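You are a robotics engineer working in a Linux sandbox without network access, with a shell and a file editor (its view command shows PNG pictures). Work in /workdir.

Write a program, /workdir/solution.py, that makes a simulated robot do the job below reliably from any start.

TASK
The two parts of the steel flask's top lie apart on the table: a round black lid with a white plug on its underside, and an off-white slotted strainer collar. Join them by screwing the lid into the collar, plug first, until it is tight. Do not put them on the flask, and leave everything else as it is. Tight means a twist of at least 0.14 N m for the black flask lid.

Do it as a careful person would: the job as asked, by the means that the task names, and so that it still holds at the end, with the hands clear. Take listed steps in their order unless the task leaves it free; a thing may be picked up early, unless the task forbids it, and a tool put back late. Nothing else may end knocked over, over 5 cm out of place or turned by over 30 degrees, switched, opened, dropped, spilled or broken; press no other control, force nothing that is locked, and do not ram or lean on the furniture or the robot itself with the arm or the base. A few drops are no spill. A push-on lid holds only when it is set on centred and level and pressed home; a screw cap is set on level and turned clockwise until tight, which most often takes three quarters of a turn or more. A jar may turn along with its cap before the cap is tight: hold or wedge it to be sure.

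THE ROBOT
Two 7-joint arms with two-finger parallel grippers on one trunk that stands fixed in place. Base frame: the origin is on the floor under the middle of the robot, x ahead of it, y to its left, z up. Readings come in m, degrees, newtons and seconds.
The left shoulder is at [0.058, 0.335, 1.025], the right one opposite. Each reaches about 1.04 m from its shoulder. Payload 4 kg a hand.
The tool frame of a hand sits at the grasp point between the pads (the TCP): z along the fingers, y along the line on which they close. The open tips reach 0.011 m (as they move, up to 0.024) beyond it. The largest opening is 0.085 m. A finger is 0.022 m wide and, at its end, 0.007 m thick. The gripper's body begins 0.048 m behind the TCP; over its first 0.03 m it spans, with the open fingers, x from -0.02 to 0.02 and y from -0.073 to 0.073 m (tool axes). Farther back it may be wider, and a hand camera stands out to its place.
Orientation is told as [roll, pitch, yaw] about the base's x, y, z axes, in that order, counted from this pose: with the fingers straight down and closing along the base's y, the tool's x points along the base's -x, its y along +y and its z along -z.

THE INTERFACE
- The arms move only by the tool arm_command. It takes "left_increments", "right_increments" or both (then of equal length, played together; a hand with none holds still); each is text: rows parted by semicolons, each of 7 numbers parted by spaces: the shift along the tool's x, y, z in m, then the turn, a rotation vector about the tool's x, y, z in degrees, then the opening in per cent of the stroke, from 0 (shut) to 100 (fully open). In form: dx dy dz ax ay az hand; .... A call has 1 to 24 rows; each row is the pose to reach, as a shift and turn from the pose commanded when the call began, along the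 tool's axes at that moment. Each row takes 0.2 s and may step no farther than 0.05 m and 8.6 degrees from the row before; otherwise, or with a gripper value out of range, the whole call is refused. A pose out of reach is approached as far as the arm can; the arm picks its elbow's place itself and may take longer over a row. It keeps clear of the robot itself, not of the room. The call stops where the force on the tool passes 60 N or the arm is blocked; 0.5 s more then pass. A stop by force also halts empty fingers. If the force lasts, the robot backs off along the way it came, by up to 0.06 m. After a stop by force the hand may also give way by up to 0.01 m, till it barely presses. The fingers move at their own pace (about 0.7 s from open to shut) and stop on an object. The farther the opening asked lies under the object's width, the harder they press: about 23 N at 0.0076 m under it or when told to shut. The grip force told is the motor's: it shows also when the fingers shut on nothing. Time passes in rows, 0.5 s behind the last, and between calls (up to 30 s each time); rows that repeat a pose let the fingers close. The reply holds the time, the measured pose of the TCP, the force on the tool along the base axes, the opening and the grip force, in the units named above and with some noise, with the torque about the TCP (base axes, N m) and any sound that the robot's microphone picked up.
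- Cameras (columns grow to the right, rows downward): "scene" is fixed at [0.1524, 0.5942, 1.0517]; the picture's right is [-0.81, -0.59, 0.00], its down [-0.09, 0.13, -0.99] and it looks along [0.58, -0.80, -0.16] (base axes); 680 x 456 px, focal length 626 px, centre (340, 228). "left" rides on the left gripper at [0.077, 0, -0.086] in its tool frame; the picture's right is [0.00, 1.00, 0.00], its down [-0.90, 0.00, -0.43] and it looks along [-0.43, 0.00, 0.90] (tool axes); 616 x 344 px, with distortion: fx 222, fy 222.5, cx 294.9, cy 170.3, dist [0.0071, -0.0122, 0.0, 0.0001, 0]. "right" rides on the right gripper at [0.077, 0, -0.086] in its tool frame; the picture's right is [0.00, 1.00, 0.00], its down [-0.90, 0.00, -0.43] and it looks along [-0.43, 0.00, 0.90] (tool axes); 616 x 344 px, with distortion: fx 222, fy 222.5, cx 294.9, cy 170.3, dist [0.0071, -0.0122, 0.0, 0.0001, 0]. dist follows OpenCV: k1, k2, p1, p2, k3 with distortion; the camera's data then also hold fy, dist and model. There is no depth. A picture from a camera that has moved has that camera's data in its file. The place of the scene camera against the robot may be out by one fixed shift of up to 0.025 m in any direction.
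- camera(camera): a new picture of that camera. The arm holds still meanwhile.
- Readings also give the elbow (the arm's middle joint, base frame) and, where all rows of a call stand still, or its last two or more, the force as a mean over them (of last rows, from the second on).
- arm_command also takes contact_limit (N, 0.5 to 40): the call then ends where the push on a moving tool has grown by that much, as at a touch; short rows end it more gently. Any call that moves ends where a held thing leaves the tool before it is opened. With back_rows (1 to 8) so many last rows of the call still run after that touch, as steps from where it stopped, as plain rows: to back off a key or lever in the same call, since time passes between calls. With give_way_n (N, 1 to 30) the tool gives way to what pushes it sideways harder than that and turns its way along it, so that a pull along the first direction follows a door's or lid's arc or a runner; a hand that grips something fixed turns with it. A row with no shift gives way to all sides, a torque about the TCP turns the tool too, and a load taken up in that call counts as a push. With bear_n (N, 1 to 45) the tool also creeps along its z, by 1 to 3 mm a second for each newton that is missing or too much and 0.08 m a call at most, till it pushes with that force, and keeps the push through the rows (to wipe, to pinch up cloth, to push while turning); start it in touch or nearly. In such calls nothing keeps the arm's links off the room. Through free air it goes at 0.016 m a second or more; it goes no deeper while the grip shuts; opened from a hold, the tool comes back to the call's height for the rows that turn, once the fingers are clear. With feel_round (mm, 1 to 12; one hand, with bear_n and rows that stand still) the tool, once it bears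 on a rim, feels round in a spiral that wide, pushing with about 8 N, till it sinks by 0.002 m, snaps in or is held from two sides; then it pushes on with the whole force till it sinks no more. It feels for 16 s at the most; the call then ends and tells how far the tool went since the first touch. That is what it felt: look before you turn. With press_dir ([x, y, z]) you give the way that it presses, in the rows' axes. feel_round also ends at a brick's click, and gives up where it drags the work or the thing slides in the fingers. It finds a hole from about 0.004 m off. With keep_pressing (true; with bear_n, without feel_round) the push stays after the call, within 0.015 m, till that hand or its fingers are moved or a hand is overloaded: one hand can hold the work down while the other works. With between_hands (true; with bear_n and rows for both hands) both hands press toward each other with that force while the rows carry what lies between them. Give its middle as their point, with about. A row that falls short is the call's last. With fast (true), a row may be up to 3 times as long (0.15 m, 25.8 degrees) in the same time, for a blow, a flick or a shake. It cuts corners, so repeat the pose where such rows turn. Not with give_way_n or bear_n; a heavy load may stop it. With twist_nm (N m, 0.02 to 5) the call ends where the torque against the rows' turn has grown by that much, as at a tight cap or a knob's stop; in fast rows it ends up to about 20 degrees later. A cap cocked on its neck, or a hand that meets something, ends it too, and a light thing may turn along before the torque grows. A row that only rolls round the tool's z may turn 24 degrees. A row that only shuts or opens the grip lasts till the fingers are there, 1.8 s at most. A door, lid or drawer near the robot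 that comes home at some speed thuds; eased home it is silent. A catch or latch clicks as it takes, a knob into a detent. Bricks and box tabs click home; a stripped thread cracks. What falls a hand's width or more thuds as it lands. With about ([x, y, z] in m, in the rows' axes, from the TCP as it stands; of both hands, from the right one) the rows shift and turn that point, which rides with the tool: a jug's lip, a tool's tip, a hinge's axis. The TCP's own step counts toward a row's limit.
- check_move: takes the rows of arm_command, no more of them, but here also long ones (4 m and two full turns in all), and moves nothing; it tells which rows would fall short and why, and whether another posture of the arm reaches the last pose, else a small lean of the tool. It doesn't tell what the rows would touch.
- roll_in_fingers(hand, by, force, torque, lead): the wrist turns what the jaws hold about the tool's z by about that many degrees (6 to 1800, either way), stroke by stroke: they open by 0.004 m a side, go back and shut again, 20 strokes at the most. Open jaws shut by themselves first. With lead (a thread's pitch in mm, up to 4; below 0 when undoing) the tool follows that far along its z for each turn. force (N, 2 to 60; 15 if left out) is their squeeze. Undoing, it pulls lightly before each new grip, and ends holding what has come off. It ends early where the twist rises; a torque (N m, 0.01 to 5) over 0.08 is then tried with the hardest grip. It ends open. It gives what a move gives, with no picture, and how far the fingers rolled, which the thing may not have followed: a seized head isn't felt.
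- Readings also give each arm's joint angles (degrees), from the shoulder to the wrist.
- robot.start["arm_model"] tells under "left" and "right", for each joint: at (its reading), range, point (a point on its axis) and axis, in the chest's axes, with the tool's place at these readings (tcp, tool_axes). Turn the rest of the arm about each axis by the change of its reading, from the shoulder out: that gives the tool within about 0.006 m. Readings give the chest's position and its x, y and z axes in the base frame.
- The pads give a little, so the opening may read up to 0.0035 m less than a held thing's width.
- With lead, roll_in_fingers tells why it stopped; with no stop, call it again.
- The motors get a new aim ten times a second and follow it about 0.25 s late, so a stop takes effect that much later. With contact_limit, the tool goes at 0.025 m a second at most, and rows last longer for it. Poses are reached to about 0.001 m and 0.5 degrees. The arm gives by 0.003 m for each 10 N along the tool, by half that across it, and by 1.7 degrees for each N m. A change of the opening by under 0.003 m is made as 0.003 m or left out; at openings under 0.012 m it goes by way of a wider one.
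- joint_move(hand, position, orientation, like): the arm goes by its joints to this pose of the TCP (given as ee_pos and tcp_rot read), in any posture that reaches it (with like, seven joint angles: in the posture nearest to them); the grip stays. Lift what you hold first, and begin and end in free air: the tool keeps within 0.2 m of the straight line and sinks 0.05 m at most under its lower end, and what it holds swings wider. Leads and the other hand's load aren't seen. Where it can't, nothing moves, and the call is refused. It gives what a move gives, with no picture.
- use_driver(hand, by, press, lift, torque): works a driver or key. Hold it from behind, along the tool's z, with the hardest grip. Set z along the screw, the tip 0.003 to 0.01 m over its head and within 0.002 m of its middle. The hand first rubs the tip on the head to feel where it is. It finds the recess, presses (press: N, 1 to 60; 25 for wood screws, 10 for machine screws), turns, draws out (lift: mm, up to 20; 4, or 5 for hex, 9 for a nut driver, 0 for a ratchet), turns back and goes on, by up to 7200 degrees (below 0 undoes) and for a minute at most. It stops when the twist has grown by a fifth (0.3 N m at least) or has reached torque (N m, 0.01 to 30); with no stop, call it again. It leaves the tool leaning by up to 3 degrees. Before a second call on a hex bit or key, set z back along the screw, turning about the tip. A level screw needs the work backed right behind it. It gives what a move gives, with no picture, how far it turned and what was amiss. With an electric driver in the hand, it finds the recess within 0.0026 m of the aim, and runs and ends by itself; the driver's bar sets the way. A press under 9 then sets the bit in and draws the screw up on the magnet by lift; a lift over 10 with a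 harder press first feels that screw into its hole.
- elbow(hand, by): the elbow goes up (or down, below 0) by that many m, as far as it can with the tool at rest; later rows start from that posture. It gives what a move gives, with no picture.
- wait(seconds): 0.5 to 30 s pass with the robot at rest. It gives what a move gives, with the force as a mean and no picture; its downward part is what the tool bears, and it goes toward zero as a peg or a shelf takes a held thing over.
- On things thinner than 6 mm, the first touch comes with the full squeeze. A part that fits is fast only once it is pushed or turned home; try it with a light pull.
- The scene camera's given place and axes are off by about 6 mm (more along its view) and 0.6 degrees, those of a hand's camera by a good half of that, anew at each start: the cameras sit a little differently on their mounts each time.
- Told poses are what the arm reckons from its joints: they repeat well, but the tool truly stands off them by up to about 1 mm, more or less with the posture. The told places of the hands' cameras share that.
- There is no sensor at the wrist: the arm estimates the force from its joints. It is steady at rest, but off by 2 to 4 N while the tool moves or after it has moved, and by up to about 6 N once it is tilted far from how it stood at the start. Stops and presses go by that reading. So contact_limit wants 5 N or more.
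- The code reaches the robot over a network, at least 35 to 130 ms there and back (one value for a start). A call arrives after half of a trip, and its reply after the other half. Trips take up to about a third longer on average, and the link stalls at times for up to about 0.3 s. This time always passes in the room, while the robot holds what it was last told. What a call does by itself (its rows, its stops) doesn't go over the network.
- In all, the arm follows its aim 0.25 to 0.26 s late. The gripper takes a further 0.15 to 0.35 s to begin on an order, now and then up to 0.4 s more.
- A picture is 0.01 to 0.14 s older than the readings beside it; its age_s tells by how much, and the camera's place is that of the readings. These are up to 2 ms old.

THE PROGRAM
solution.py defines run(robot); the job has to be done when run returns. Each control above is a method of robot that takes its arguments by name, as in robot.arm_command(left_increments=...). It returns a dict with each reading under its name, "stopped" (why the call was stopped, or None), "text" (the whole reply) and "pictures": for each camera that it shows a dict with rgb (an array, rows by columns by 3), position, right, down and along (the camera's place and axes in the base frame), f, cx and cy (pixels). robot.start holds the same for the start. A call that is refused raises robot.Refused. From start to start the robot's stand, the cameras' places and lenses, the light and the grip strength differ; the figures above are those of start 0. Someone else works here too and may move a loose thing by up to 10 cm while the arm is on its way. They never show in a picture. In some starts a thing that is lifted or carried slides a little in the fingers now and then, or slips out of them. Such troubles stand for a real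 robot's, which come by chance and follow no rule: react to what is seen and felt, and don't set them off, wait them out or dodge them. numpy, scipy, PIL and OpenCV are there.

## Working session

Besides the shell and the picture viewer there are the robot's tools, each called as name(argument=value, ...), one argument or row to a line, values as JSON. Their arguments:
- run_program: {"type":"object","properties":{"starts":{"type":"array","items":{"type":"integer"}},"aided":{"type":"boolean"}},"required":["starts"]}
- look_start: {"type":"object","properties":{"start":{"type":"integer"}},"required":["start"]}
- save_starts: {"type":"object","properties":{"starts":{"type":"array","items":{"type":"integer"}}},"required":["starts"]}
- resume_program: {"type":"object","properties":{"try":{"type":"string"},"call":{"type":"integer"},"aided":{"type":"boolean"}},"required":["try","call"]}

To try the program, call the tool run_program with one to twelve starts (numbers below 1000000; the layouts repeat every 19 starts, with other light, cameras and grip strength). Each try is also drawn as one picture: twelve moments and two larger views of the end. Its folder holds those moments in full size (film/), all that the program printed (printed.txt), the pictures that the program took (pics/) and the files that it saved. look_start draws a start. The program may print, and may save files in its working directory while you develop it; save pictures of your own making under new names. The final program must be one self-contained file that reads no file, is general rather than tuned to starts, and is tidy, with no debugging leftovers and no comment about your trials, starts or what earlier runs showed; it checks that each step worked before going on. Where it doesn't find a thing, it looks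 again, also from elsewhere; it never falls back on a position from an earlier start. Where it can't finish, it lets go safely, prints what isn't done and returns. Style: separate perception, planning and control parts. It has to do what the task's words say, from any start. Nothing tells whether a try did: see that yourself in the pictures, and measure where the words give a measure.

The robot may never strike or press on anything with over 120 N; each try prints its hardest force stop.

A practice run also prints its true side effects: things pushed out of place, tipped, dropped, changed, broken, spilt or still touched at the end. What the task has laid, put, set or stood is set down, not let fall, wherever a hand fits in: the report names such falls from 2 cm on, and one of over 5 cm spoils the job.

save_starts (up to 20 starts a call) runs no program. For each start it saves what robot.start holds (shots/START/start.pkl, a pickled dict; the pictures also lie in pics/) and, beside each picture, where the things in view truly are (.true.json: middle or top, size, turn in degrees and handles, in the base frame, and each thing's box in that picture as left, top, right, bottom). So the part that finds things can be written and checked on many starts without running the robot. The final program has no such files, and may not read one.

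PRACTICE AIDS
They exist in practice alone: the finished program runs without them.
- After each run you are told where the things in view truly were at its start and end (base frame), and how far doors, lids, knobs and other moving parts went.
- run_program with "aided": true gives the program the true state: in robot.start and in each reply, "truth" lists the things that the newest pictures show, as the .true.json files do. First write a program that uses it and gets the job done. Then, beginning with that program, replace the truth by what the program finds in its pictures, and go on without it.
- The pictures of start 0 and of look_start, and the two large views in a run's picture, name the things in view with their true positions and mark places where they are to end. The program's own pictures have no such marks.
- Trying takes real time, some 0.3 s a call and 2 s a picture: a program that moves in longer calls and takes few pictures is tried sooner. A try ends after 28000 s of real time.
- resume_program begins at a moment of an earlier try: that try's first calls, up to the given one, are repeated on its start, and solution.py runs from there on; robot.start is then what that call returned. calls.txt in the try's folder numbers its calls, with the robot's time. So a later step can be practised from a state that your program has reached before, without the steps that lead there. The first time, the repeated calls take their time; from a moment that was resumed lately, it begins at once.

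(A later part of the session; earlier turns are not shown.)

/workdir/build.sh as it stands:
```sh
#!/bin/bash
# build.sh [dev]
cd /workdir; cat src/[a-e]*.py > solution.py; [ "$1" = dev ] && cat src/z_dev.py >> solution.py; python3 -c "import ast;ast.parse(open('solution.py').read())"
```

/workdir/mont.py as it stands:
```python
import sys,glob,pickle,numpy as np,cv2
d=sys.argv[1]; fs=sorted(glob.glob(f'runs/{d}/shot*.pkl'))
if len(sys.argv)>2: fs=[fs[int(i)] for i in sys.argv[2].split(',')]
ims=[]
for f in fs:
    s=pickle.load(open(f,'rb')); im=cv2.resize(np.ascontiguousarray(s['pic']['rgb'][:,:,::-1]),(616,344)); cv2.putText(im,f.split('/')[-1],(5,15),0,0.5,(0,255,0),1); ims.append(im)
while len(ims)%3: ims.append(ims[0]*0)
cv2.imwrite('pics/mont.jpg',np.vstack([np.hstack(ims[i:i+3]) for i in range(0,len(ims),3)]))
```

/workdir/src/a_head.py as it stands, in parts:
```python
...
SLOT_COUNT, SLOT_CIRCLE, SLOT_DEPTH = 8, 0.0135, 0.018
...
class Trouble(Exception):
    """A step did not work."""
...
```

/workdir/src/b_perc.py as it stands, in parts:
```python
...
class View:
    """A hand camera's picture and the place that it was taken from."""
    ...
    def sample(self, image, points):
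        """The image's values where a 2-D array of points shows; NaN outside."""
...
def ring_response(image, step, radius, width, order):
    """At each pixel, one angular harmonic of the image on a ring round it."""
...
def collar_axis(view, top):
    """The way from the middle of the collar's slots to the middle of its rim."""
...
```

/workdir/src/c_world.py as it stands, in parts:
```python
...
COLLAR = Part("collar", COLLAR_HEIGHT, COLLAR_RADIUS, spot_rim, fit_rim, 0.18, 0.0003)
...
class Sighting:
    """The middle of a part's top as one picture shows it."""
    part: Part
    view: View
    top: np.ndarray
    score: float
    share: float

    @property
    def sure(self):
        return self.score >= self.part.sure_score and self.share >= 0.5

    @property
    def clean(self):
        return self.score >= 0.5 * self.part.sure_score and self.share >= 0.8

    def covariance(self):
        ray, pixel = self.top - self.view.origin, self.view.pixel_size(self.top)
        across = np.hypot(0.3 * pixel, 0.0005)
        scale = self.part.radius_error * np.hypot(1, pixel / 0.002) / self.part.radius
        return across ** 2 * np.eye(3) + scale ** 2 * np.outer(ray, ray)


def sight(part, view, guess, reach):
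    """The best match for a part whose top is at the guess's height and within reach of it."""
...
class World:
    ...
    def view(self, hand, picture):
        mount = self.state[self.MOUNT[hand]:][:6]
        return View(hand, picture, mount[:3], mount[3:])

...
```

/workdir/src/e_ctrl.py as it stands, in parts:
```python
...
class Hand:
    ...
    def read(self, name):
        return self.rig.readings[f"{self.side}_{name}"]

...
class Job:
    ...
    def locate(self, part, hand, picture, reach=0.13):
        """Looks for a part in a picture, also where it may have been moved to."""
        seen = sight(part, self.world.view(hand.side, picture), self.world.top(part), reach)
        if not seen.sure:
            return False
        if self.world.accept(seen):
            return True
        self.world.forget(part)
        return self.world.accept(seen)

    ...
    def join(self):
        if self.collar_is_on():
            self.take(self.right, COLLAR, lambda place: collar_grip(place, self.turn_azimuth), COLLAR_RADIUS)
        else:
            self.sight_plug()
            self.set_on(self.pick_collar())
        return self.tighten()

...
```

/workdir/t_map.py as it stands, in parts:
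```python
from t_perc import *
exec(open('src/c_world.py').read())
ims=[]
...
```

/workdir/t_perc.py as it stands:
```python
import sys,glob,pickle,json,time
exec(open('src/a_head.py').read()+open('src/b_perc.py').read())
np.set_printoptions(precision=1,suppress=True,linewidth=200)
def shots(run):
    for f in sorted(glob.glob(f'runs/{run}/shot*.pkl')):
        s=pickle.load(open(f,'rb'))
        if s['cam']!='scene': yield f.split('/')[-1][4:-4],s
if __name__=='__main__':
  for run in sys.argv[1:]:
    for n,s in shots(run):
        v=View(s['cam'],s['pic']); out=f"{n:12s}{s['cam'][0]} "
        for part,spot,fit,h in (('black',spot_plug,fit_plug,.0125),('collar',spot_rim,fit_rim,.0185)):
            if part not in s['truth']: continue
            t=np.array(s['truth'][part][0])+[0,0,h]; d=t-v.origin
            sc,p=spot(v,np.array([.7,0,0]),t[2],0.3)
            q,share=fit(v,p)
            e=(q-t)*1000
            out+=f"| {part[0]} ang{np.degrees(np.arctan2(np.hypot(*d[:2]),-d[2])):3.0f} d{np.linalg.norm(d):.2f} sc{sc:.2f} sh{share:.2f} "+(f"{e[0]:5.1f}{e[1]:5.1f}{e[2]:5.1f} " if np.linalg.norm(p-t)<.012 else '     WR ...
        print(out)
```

run_program(
  starts=[28,30,31,32,35,36],
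  aided=true,
)

```text
start 28: the program ran to its end; ended at 199 s after 135 calls; force stops 0; side effects: none; picture: runs/018_start28/film.png
truly, at the start (base frame, m): white strainer collar middle [0.686, -0.052, 0.758], turned -90.0 degrees; black flask lid middle [0.644, 0.078, 0.752], turned -90.0 degrees; wipe pack lid middle [0.635, -0.255, 0.79], turned to -0.0 degrees (shut 0.0, open 150.0); crumpled wipe middle [0.591, -0.052, 0.748], its own corners [[0.568, 0.014, 0.745], [0.54, -0.071, 0.75], [0.612, -0.13, 0.749], [0.606, 0.031, 0.743]], 51% lying open; wet wipe pack middle [0.635, -0.256, 0.766], turned -158.0 degrees; folded wipe middle [0.746, 0.084, 0.74], its own corners [[0.811, 0.148, 0.74], [0.778, -0.014, 0.74], [0.72, 0.008, 0.74], [0.805, 0.143, 0.741]], 63% lying open; used toothpick middle [0.647, 0.002, 0.741], turned -114.0 degrees; steel flask middle [0.821, -0.08, 0.846], turned 150.0 degrees
truly, at the end (base frame, m): 
truly, parts that move: wipe pack lid turns from 0 (shut) to 150 (open) degrees: -0 at the start, -0 to -0 on the way, -0 at the end; flat remote volume down key slides from 0 (shut) to 1 (open) mm: -0 at the start, -0 to -0 on the way, -0 at the end; flat remote brighter key slides from 0 (shut) to 1 (open) mm: -0 at the start, -0 to -0 on the way, -0 at the end; flat remote number nine key slides from 0 (shut) to 1 (open) mm: -0 at the start, -0 to -0 on the way, -0 at the end; flat remote number six key slides from 0 (shut) to 1 (open) mm: -0 at the start, -0 to -0 on the way, -0 at the end; flat remote channel up key slides from 0 (shut) to 1 (open) mm: -0 at the start, -0 to -0 on the way, -0 at the end; flat remote channel down key slides from 0 (shut) to 1 (open) mm: -0 at the start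, -0 to -0 on the way, -0 at the end; flat remote number three key slides from 0 (shut) to 1 (open) mm: -0 at the start, -0 to -0 on the way, -0 at the end
survey 19 T-4.0+-0.9 lid 0.7,2.4 col 1.8,2.7
hold_lid 30 lid 0.5,1.7 38.7 0.7587
set_on 52 T-1.3 lid 0.5,1.3 c-l 0,0,20 179 179 rel 350.0
tighten 125 T-1.3 lid 0.5,0.3 c-l 0,0,16 180 180 rel 351.0
Done: tight after 360 degrees, at a twist of 0.59 N m.
16 24:0.01 24:0.04 22:0.45 4:0.59

start 30: the program ran to its end; ended at 208 s after 150 calls; force stops 0; side effects: none; picture: runs/018_start30/film.png
truly, at the start (base frame, m): white strainer collar middle [0.736, -0.052, 0.758], turned -90.0 degrees; black flask lid middle [0.694, 0.078, 0.752], turned -90.0 degrees; wipe pack lid middle [0.685, -0.255, 0.79], turned to -0.0 degrees (shut 0.0, open 150.0); wet wipe pack middle [0.685, -0.256, 0.766], turned -158.0 degrees; crumpled wipe middle [0.641, -0.052, 0.748], its own corners [[0.618, 0.014, 0.745], [0.59, -0.071, 0.75], [0.662, -0.13, 0.749], [0.656, 0.031, 0.743]], 51% lying open; folded wipe middle [0.796, 0.084, 0.74], its own corners [[0.861, 0.148, 0.74], [0.828, -0.014, 0.74], [0.77, 0.008, 0.74], [0.855, 0.143, 0.741]], 63% lying open
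truly, at the end (base frame, m): 
truly, parts that move: wipe pack lid turns from 0 (shut) to 150 (open) degrees: -0 at the start, -0 to -0 on the way, -0 at the end; flat remote channel down key slides from 0 (shut) to 1 (open) mm: -0 at the start, -0 to -0 on the way, -0 at the end; flat remote volume down key slides from 0 (shut) to 1 (open) mm: -0 at the start, -0 to -0 on the way, -0 at the end; flat remote brighter key slides from 0 (shut) to 1 (open) mm: -0 at the start, -0 to -0 on the way, -0 at the end; flat remote number nine key slides from 0 (shut) to 1 (open) mm: -0 at the start, -0 to -0 on the way, -0 at the end; flat remote number six key slides from 0 (shut) to 1 (open) mm: -0 at the start, -0 to -0 on the way, -0 at the end; flat remote channel up key slides from 0 (shut) to 1 (open) mm: -0 at the start, -0 to -0 on the way, -0 at the end; flat remote number three key slides from 0 (shut) to 1 (open) mm: -0 at the start, -0 to -0 on the way, -0 at the end
survey 24 T-1.0+-1.1 lid -1.1,0.3 col -1.0,1.0
hold_lid 34 lid -1.2,-0.1 42.7 0.7593
set_on 56 T0.2 lid -1.0,-0.3 c-l 0,-1,20 179 179 rel 349.0
tighten 140 T0.2 lid 3.0,-0.3 c-l 0,0,16 180 180 rel 349.0
Done: tight after 372 degrees, at a twist of 0.97 N m.
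17 24:-0.02 21:0.24 16:0.94 3:0.97

start 31: the program ran to its end; ended at 235 s after 201 calls; force stops 0; side effects: none; picture: runs/018_start31/film.png
truly, at the start (base frame, m): white strainer collar middle [0.736, -0.052, 0.758], turned -90.0 degrees; wipe pack lid middle [0.685, -0.255, 0.79], turned to -0.0 degrees (shut 0.0, open 150.0); wet wipe pack middle [0.685, -0.255, 0.766], turned -158.0 degrees; black flask lid middle [0.694, 0.078, 0.752], turned -90.0 degrees; crumpled wipe middle [0.641, -0.052, 0.748], its own corners [[0.618, 0.014, 0.745], [0.59, -0.071, 0.75], [0.663, -0.13, 0.749], [0.656, 0.031, 0.743]], 51% lying open; used toothpick middle [0.697, 0.002, 0.741], turned -114.0 degrees; folded wipe middle [0.796, 0.084, 0.74], its own corners [[0.861, 0.148, 0.74], [0.828, -0.014, 0.74], [0.77, 0.008, 0.74], [0.855, 0.144, 0.741]], 63% lying open; steel flask middle [0.871, -0.08, 0.846], turned 150.0 degrees
truly, at the end (base frame, m): white strainer collar middle [0.734, -0.051, 0.758], turned -88.0 degrees; steel flask middle [0.871, -0.08, 0.846], turned 150.0 degrees; black flask lid middle [0.695, 0.078, 0.752], turned -90.0 degrees; water bottle middle [0.919, -0.004, 0.829], turned -90.0 degrees; crumpled wipe middle [0.641, -0.052, 0.748], its own corners [[0.618, 0.014, 0.745], [0.59, -0.071, 0.75], [0.663, -0.13, 0.749], [0.656, 0.031, 0.743]], 51% lying open; used toothpick middle [0.697, 0.002, 0.741], turned -114.0 degrees; folded wipe middle [0.796, 0.084, 0.74], its own corners [[0.861, 0.148, 0.74], [0.828, -0.014, 0.74], [0.77, 0.008, 0.74], [0.855, 0.144, 0.741]], 63% lying open; wipe pack lid middle [0.685, -0.255, 0.79], turned to -0.0 degrees (shut 0.0, open 150.0); wet wipe pack middle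 [0.685, -0.255, 0.766], turned -158.0 degrees; blue bottle cap middle [1.061, -0.134, 0.898], turned -90.0 degrees; frosted bottle middle [1.061, -0.134, 0.821], turned -90.0 degrees; battery cover middle [1.013, 0.164, 0.773], turned -75.0 degrees; flat remote control middle [1.001, 0.16, 0.747], turned -82.0 degrees; rounded remote control middle [1.025, 0.118, 0.765], turned -75.0 degrees
truly, parts that move: wipe pack lid turns from 0 (shut) to 150 (open) degrees: -0 at the start, -0 to -0 on the way, -0 at the end; flat remote volume down key slides from 0 (shut) to 1 (open) mm: -0 at the start, -0 to -0 on the way, -0 at the end; flat remote brighter key slides from 0 (shut) to 1 (open) mm: -0 at the start, -0 to -0 on the way, -0 at the end; flat remote number nine key slides from 0 (shut) to 1 (open) mm: -0 at the start, -0 to -0 on the way, -0 at the end; flat remote number six key slides from 0 (shut) to 1 (open) mm: -0 at the start, -0 to -0 on the way, -0 at the end; flat remote channel up key slides from 0 (shut) to 1 (open) mm: -0 at the start, -0 to -0 on the way, -0 at the end; flat remote channel down key slides from 0 (shut) to 1 (open) mm: -0 at the start, -0 to -0 on the way, -0 at the end; flat remote number three key slides from 0 (shut) to 1 (open) mm: -0 at the start, -0 to -0 on the way, -0 at the end
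survey 22 T1.4+-1.2 lid -0.4,-0.4 col 0.2,0.7
hold_lid 33 lid 0.1,-0.3 26.0 0.7603
set_on 52 T0.2 lid 0.0,-0.2 c-l -8,-80,40 180 180 rel 350.0
Trying again: the collar does not sit right in the fingers.
MOVED 60 white strainer collar [ 0.686 -0.002  0.793] [ 0.735 -0.052  0.758] 180
set_on 80 T0.2 lid -0.8,-0.1 c-l -9,-80,38 180 180 rel 350.0
Trying again: the collar does not sit right in the fingers.
MOVED 88 white strainer collar [ 0.686 -0.002  0.791] [ 0.735 -0.051  0.758] 180
set_on 109 T0.2 lid -0.8,0.0 c-l -8,-80,38 179 180 rel 349.0
Trying again: the collar does not sit right in the fingers.
MOVED 117 white strainer collar [ 0.687 -0.002  0.791] [ 0.736 -0.052  0.758] 180
set_on 138 T0.3 lid -0.7,0.0 c-l -9,-79,39 179 180 rel 349.0
Trying again: the collar does not sit right in the fingers.
MOVED 146 white strainer collar [ 0.686 -0.001  0.792] [ 0.736 -0.052  0.758] 180
set_on 167 T0.3 lid -0.7,0.1 c-l -8,-79,39 179 180 rel 349.0
Trying again: the collar does not sit right in the fingers.
set_on 195 T0.3 lid -0.7,0.1 c-l -8,-81,39 180 180 rel 347.0
Not done: the lid is not screwed tight into the collar, because the collar does not sit right in the fingers.
0

start 32: the program ran to its end; ended at 197 s after 136 calls; force stops 0; side effects: none; picture: runs/018_start32/film.png
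truly, at the start (base frame, m): white strainer collar middle [0.736, -0.052, 0.758], turned -90.0 degrees; wipe pack lid middle [0.685, -0.255, 0.79], turned to -0.0 degrees (shut 0.0, open 150.0); crumpled wipe middle [0.641, -0.052, 0.748], its own corners [[0.618, 0.014, 0.745], [0.59, -0.071, 0.75], [0.662, -0.13, 0.749], [0.656, 0.031, 0.743]], 51% lying open; wet wipe pack middle [0.685, -0.256, 0.766], turned -158.0 degrees; black flask lid middle [0.694, 0.078, 0.752], turned -90.0 degrees; steel flask middle [0.871, -0.08, 0.846], turned 150.0 degrees; folded wipe middle [0.796, 0.084, 0.74], its own corners [[0.861, 0.148, 0.74], [0.828, -0.014, 0.74], [0.77, 0.008, 0.74], [0.855, 0.143, 0.741]], 63% lying open
truly, at the end (base frame, m): white strainer collar middle [0.692, 0.077, 0.769], turned -81.0 degrees; black flask lid middle [0.692, 0.077, 0.752], turned -96.0 degrees; wipe pack lid middle [0.685, -0.255, 0.79], turned to -0.0 degrees (shut 0.0, open 150.0); crumpled wipe middle [0.641, -0.052, 0.748], its own corners [[0.618, 0.014, 0.745], [0.59, -0.071, 0.75], [0.662, -0.13, 0.749], [0.656, 0.031, 0.743]], 51% lying open; used toothpick middle [0.697, 0.002, 0.741], turned -114.0 degrees; folded wipe middle [0.796, 0.084, 0.74], its own corners [[0.861, 0.148, 0.74], [0.828, -0.014, 0.74], [0.77, 0.008, 0.74], [0.855, 0.143, 0.741]], 63% lying open; wet wipe pack middle [0.685, -0.256, 0.766], turned -158.0 degrees; steel flask middle [0.871, -0.08, 0.846], turned 150.0 degrees; water bottle middle [0.919, -0.005, 0.829], turned -90.0 degrees; battery cover middle [1.013, 0.163, 0.773], turned -75.0 degrees; flat remote control middle [1.001, 0.159, 0.747], turned -82.0 degrees; rounded remote control middle [1.025, 0.118, 0.765], turned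 -75.0 degrees
truly, parts that move: wipe pack lid turns from 0 (shut) to 150 (open) degrees: -0 at the start, -0 to -0 on the way, -0 at the end; flat remote back key slides from 0 (shut) to 1 (open) mm: -0 at the start, -0 to -0 on the way, -0 at the end; flat remote brighter key slides from 0 (shut) to 1 (open) mm: -0 at the start, -0 to -0 on the way, -0 at the end; flat remote number nine key slides from 0 (shut) to 1 (open) mm: -0 at the start, -0 to -0 on the way, -0 at the end; flat remote number six key slides from 0 (shut) to 1 (open) mm: -0 at the start, -0 to -0 on the way, -0 at the end; flat remote channel up key slides from 0 (shut) to 1 (open) mm: -0 at the start, -0 to -0 on the way, -0 at the end; flat remote channel down key slides from 0 (shut) to 1 (open) mm: -0 at the start, -0 to -0 on the way, -0 at the end; flat remote number three key slides from 0 (shut) to 1 (open) mm: -0 at the start, -0 to -0 on the way, -0 at the end
survey 21 T-0.3+-1.1 lid -0.7,-0.2 col -0.2,0.5
hold_lid 32 lid -0.9,-0.1 29.6 0.7596
set_on 54 T-0.2 lid -0.2,0.8 c-l 0,0,21 178 180 rel 344.0
tighten 126 T-0.2 lid 0.8,0.8 c-l 0,0,16 180 180 rel 344.0
Done: tight after 368 degrees, at a twist of 0.77 N m.
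17 24:-0.04 24:0.24 7:0.84 2:0.77

start 35: the program ran to its end; ended at 206 s after 139 calls; force stops 0; side effects: none; picture: runs/018_start35/film.png
truly, at the start (base frame, m): white strainer collar middle [0.736, -0.052, 0.758], turned -90.0 degrees; wipe pack lid middle [0.685, -0.255, 0.79], turned to -0.0 degrees (shut 0.0, open 150.0); wet wipe pack middle [0.685, -0.255, 0.766], turned -158.0 degrees; black flask lid middle [0.694, 0.078, 0.752], turned -90.0 degrees; crumpled wipe middle [0.641, -0.052, 0.748], its own corners [[0.618, 0.014, 0.745], [0.59, -0.071, 0.75], [0.663, -0.13, 0.749], [0.656, 0.031, 0.743]], 51% lying open; folded wipe middle [0.796, 0.084, 0.74], its own corners [[0.861, 0.148, 0.74], [0.828, -0.014, 0.74], [0.77, 0.008, 0.74], [0.855, 0.144, 0.741]], 63% lying open
truly, at the end (base frame, m): 
truly, parts that move: wipe pack lid turns from 0 (shut) to 150 (open) degrees: -0 at the start, -0 to -0 on the way, -0 at the end; flat remote channel down key slides from 0 (shut) to 1 (open) mm: -0 at the start, -0 to -0 on the way, -0 at the end; flat remote brighter key slides from 0 (shut) to 1 (open) mm: -0 at the start, -0 to -0 on the way, -0 at the end; flat remote number nine key slides from 0 (shut) to 1 (open) mm: -0 at the start, -0 to -0 on the way, -0 at the end; flat remote number six key slides from 0 (shut) to 1 (open) mm: -0 at the start, -0 to -0 on the way, -0 at the end; flat remote number three key slides from 0 (shut) to 1 (open) mm: -0 at the start, -0 to -0 on the way, -0 at the end; flat remote channel up key slides from 0 (shut) to 1 (open) mm: -0 at the start, -0 to -0 on the way, -0 at the end; flat remote power key slides from 0 (shut) to 1 (open) mm: -0 at the start, -0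 to -0 on the way, -0 at the end
survey 24 T-0.8+-1.1 lid -0.2,0.1 col 0.2,0.9
hold_lid 35 lid 0.0,-0.0 24.5 0.7587
set_on 57 T-0.4 lid -0.2,-0.5 c-l 0,0,20 180 180 rel 349.0
tighten 129 T-0.4 lid 1.8,-2.5 c-l 0,0,16 180 180 rel 349.0
Done: tight after 366 degrees, at a twist of 0.70 N m.
17 24:-0.04 24:0.14 4:0.98 2:0.70

start 36: the program ran to its end; ended at 196 s after 140 calls; force stops 0; side effects: none; picture: runs/018_start36/film.png
truly, at the start (base frame, m): white strainer collar middle [0.736, -0.052, 0.758], turned -90.0 degrees; wipe pack lid middle [0.685, -0.255, 0.79], turned to -0.0 degrees (shut 0.0, open 150.0); crumpled wipe middle [0.641, -0.052, 0.748], its own corners [[0.618, 0.014, 0.745], [0.59, -0.071, 0.75], [0.662, -0.13, 0.749], [0.656, 0.031, 0.743]], 51% lying open; wet wipe pack middle [0.685, -0.256, 0.766], turned -158.0 degrees; black flask lid middle [0.694, 0.078, 0.752], turned -90.0 degrees; used toothpick middle [0.697, 0.002, 0.741], turned -114.0 degrees; folded wipe middle [0.796, 0.084, 0.74], its own corners [[0.861, 0.148, 0.74], [0.828, -0.014, 0.74], [0.77, 0.008, 0.74], [0.855, 0.143, 0.741]], 63% lying open; steel flask middle [0.871, -0.08, 0.846], turned 150.0 degrees
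truly, at the end (base frame, m): 
truly, parts that move: wipe pack lid turns from 0 (shut) to 150 (open) degrees: -0 at the start, -0 to -0 on the way, -0 at the end; flat remote channel down key slides from 0 (shut) to 1 (open) mm: -0 at the start, -0 to -0 on the way, -0 at the end; flat remote back key slides from 0 (shut) to 1 (open) mm: -0 at the start, -0 to -0 on the way, -0 at the end; flat remote brighter key slides from 0 (shut) to 1 (open) mm: -0 at the start, -0 to -0 on the way, -0 at the end; flat remote number nine key slides from 0 (shut) to 1 (open) mm: -0 at the start, -0 to -0 on the way, -0 at the end; flat remote channel up key slides from 0 (shut) to 1 (open) mm: -0 at the start, -0 to -0 on the way, -0 at the end; flat remote mute key slides from 0 (shut) to 1 (open) mm: -0 at the start, -0 to -0 on the way, -0 at the end; flat remote number three key slides from 0 (shut) to 1 (open) mm: -0 at the start, -0 to -0 on the way, -0 at the end
survey 24 T-0.2+-0.9 lid -0.3,-0.1 col 0.2,0.6
hold_lid 35 lid -0.7,0.2 28.2 0.7596
set_on 57 T-0.1 lid -1.1,0.2 c-l 0,0,20 180 180 rel 349.0
tighten 130 T-0.1 lid 2.9,-0.8 c-l 0,0,16 180 180 rel 350.0
Done: tight after 370 degrees, at a twist of 0.68 N m.
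17 24:0.01 24:0.17 7:0.46 4:0.68
```

```bash
cd /workdir
cat > t_hand.py <<'E'
import sys,glob,pickle
exec(''.join(open(f'src/{n}.py').read() for n in('a_head','b_perc','c_world')))
for run in sys.argv[1:]:
    out=[]
    for f in sorted(glob.glob(f'runs/{run}/shot*.pkl')):
        s=pickle.load(open(f,'rb'))
        if s['cam']!='right' or 'collar' not in s['truth']: continue
        v=View('right',s['pic']); t=np.array(s['truth']['collar'][0])+[0,0,.0185]
        if np.linalg.norm(t-v.origin)>.135: continue
        e=sight(COLLAR,v,t,.02); out.append(f"{f[-8:-6]}:{e.score:.2f}/{e.share:.2f}")
    print(run,' '.join(out))
E
python3 t_hand.py 018_start28 018_start30 018_start31 018_start32 018_start35 018_start36; python3 mont.py 018_start31 13,14,15
```

```text
018_start28 12:0.34/1.00 13:0.24/0.92 14:0.26/0.64 15:0.28/0.66 16:0.31/0.70
018_start30 12:0.31/0.96 13:0.20/0.80 14:0.29/0.74 15:0.30/0.69 16:0.30/0.77
018_start31 12:0.29/1.00 13:0.15/0.79 14:0.15/0.76 19:0.30/0.99 20:0.15/0.73 21:0.15/0.74 26:0.29/0.98 27:0.15/0.74 28:0.15/0.78 33:0.30/0.98 34:0.15/0.69 35:0.15/0.70 40:0.30/0.98 41:0.14/0.69 42:0.14/0.74 47:0.03/0.28 48:0.16/0.76 49:0.15/0.78
018_start32 12:0.30/1.00 13:0.19/0.66 14:0.27/0.67 15:0.29/0.69 16:0.30/0.74
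018_start35 12:0.30/0.98 13:0.20/0.80 14:0.27/0.73 15:0.28/0.70 16:0.29/0.79
018_start36 12:0.28/0.98 13:0.14/0.84 14:0.22/0.67 15:0.24/0.69 16:0.25/0.72
```

View /workdir/pics/mont.jpg

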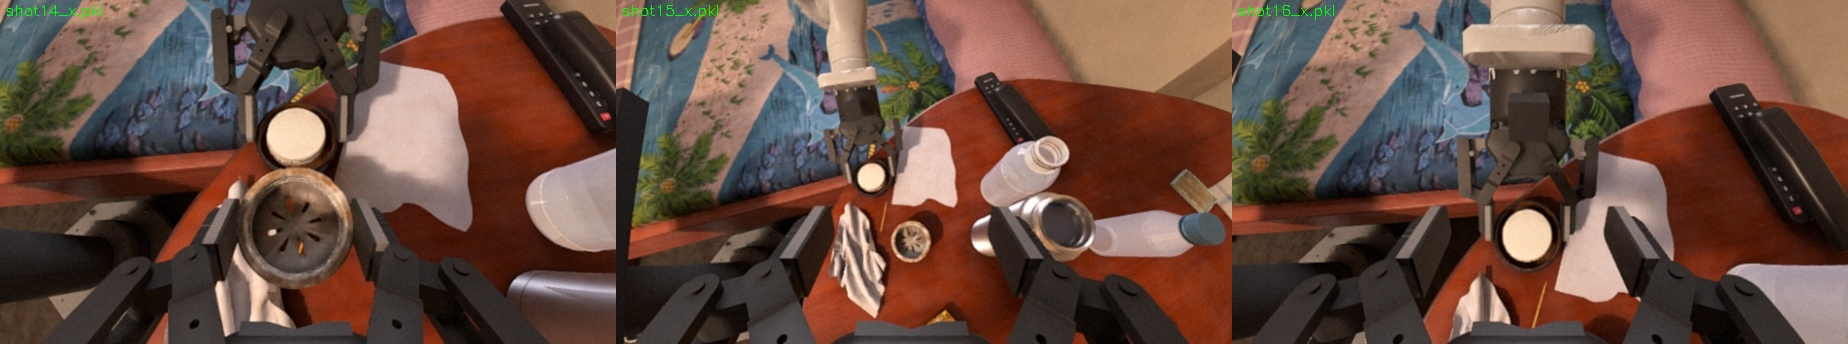

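```bash
cd /workdir && cat > t_slot.py <<'E'
import sys,glob,pickle,time
exec(''.join(open(f'src/{n}.py').read() for n in('a_head','b_perc','c_world')))
old=slot_pattern
def new(view, grid, step):
    tone = np.log(np.nan_to_num(view.sample(view.rgb, grid), nan=100.0) + 12)
    tone = cv2.GaussianBlur(tone,(0,0),0.0006/step)
    ground = cv2.medianBlur((tone*45).astype(np.uint8), int(0.005 / step) * 2 + 1)/np.float32(45)
    marks = np.linalg.norm(tone-ground, axis=2).astype(np.float32)
    marks = np.minimum(marks,CAP)
    mean = ring_response(marks, step, SLOT_CIRCLE, 0.003, 0).real
    power = ring_response(marks ** 2, step, SLOT_CIRCLE, 0.003, 0).real - mean**2
    return np.abs(ring_response(marks, step, SLOT_CIRCLE, 0.003, SLOT_COUNT)) / np.sqrt(np.maximum(power,0) + 6e-4)
S=[]
for run in sorted(glob.glob('runs/01[568]_start*')):
    for f in sorted(glob.glob(f'{run}/shot*.pkl'))[:18]:
        s=pickle.load(open(f,'rb'))
        if s['cam']=='scene' or 'collar' not in s['truth'] or not any('collar' in a['name'] for a in s['all']): continue
        v=View(s['cam'],s['pic']); t=np.array(s['truth']['collar'][0])+[0,0,.0185]; d=t-v.origin
        if np.degrees(np.arctan2(np.hypot(*d[:2]),-d[2]))>33: continue
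        S.append((f,v,t,np.linalg.norm(d)))
print(len(S))
for name,fn,CAP in(('old',old,0),('new.3',new,.3),('new.6',new,.6),('new9',new,9)):
    slot_pattern=fn; R=[]
    for f,v,t,d in S:
        e=sight(COLLAR,v,t,.02); ax=collar_axis(v,e.top); R.append((d,e.score,t[2],np.degrees(np.hypot(*ax[:2])),np.linalg.norm((e.top-t)[:2])))
    R=np.array(R); q=lambda a:np.percentile(a,[0,10,50,90,100]).round(2)
    print(name,'\n far',q(R[R[:,0]>.25,1]),'mid',q(R[(R[:,0]<.25)&(R[:,0]>.135),1]),'near',q(R[R[:,0]<.135,1]),'\n lifted axis err',q(R[(R[:,0]<.135)&(R[:,2]>.795),3]),'others',q(R[(R[:,0]<.135)&(R[:,2]<.795),3]))
E
python3 t_slot.py; cat t_fp.py
```

```text
126
old 
 far [0.   0.01 0.27 0.31 0.37] mid [0.28 0.29 0.31 0.34 0.37] near [0.14 0.2  0.28 0.31 0.34] 
 lifted axis err [0.17 0.39 1.2  2.06 2.16] others [0.16 0.27 0.69 1.48 2.9 ]
new.3 
 far [0.   0.   0.14 0.18 0.21] mid [0.1  0.11 0.16 0.2  0.22] near [0.1  0.13 0.18 0.23 0.24] 
 lifted axis err [0.47 0.57 1.61 3.15 3.72] others [0.16 0.51 1.65 3.3  4.09]
new.6 
 far [0.   0.   0.19 0.23 0.26] mid [0.17 0.19 0.24 0.28 0.3 ] near [0.17 0.18 0.26 0.29 0.32] 
 lifted axis err [0.55 0.6  1.51 2.36 2.53] others [0.22 0.26 1.04 2.28 2.65]
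new9 
 far [0.   0.   0.2  0.24 0.26] mid [0.22 0.23 0.26 0.29 0.3 ] near [0.16 0.2  0.26 0.29 0.31] 
 lifted axis err [0.5  0.62 1.42 1.98 2.14] others [0.12 0.25 0.96 1.9  2.59]
from t_perc import *
import multiprocessing as mp
def one(a):
    tag,cam,pic,truth=a; res=[]
    v=View(cam,pic); out=f'{tag} {cam[0]}'
    mid=v.origin+v.axes[:,2]*0.3
    for part,h,r in (('black',.0125,.045),('collar',.0185,.05)):
        t=np.array(truth[part])+[0,0,h]
        def search(v):
            if part=='black':
                c=[spot_plug(v,v.origin+v.axes[:,2]*d,v.origin[2]-d,1.2*d) for d in 0.18*1.1**np.arange(13)]
                sc,p=max(c,key=lambda x:x[0]); q,sh=fit_plug(v,p)
            else:
                sc,p=spot_rim(v,mid,t[2],0.4); q,sh=fit_rim(v,p)
            return sc,sh,q
        sc,sh,q=search(v); ok=np.linalg.norm(q-t)<.04
        d=t-v.origin; l=d@v.axes; u=(int(pic['cx']+222*l[0]/l[2]),int(pic['cy']+222*l[1]/l[2]))
        im=np.ascontiguousarray(pic['rgb']).copy(); cv2.circle(im,u,int(r*222/l[2]*1.2),(120,45,25),-1)
        f=search(View(cam,dict(pic,rgb=im)))
        out+=f" | {part[0]} {'ok' if ok else '--'} {sc:.2f} {sh:.2f} dz{(q-t)[2]*1000:4.0f} fp {f[0]:.2f} {f[1]:.2f}"
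    return out
jobs=[]
for i in range(19):
    s=pickle.load(open(f'shots/{i}/start.pkl','rb')); th={}
    for c in ('scene','left','right'):
        for t in json.load(open(f'shots/{i}/pics/000_{c}.true.json'))['things']:
            for n in('black','collar'):
                if n in t['name']: th[n]=t['centre']
    for c in('left','right'): jobs.append((i,c,s['pictures'][c],th))
cv2.setNumThreads(1)
with mp.Pool(8) as p:
    r=p.map(one,jobs)
    for a,b in zip(r[::2],r[1::2]): print(a,'  ',b)
```

```bash
cd /workdir && python3 - <<'E'
s=open('src/e_ctrl.py').read()
s=s.replace('''        if not seen.sure:
            raise Trouble("the collar does not sit right in the fingers")''','''        if not seen.fits:
            raise Trouble("the collar does not sit right in the fingers")''')
open('src/e_ctrl.py','w').write(s)
s=open('src/c_world.py').read()
s=s.replace('''    @property
    def sure(self):
        return self.score >= self.part.sure_score and self.share >= 0.5
''','''    @property
    def fits(self):
        return self.share >= 0.5

    @property
    def sure(self):
        return self.fits and self.score >= self.part.sure_score
''')
open('src/c_world.py','w').write(s)
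E
./build.sh dev
```

```text
(no output)
```

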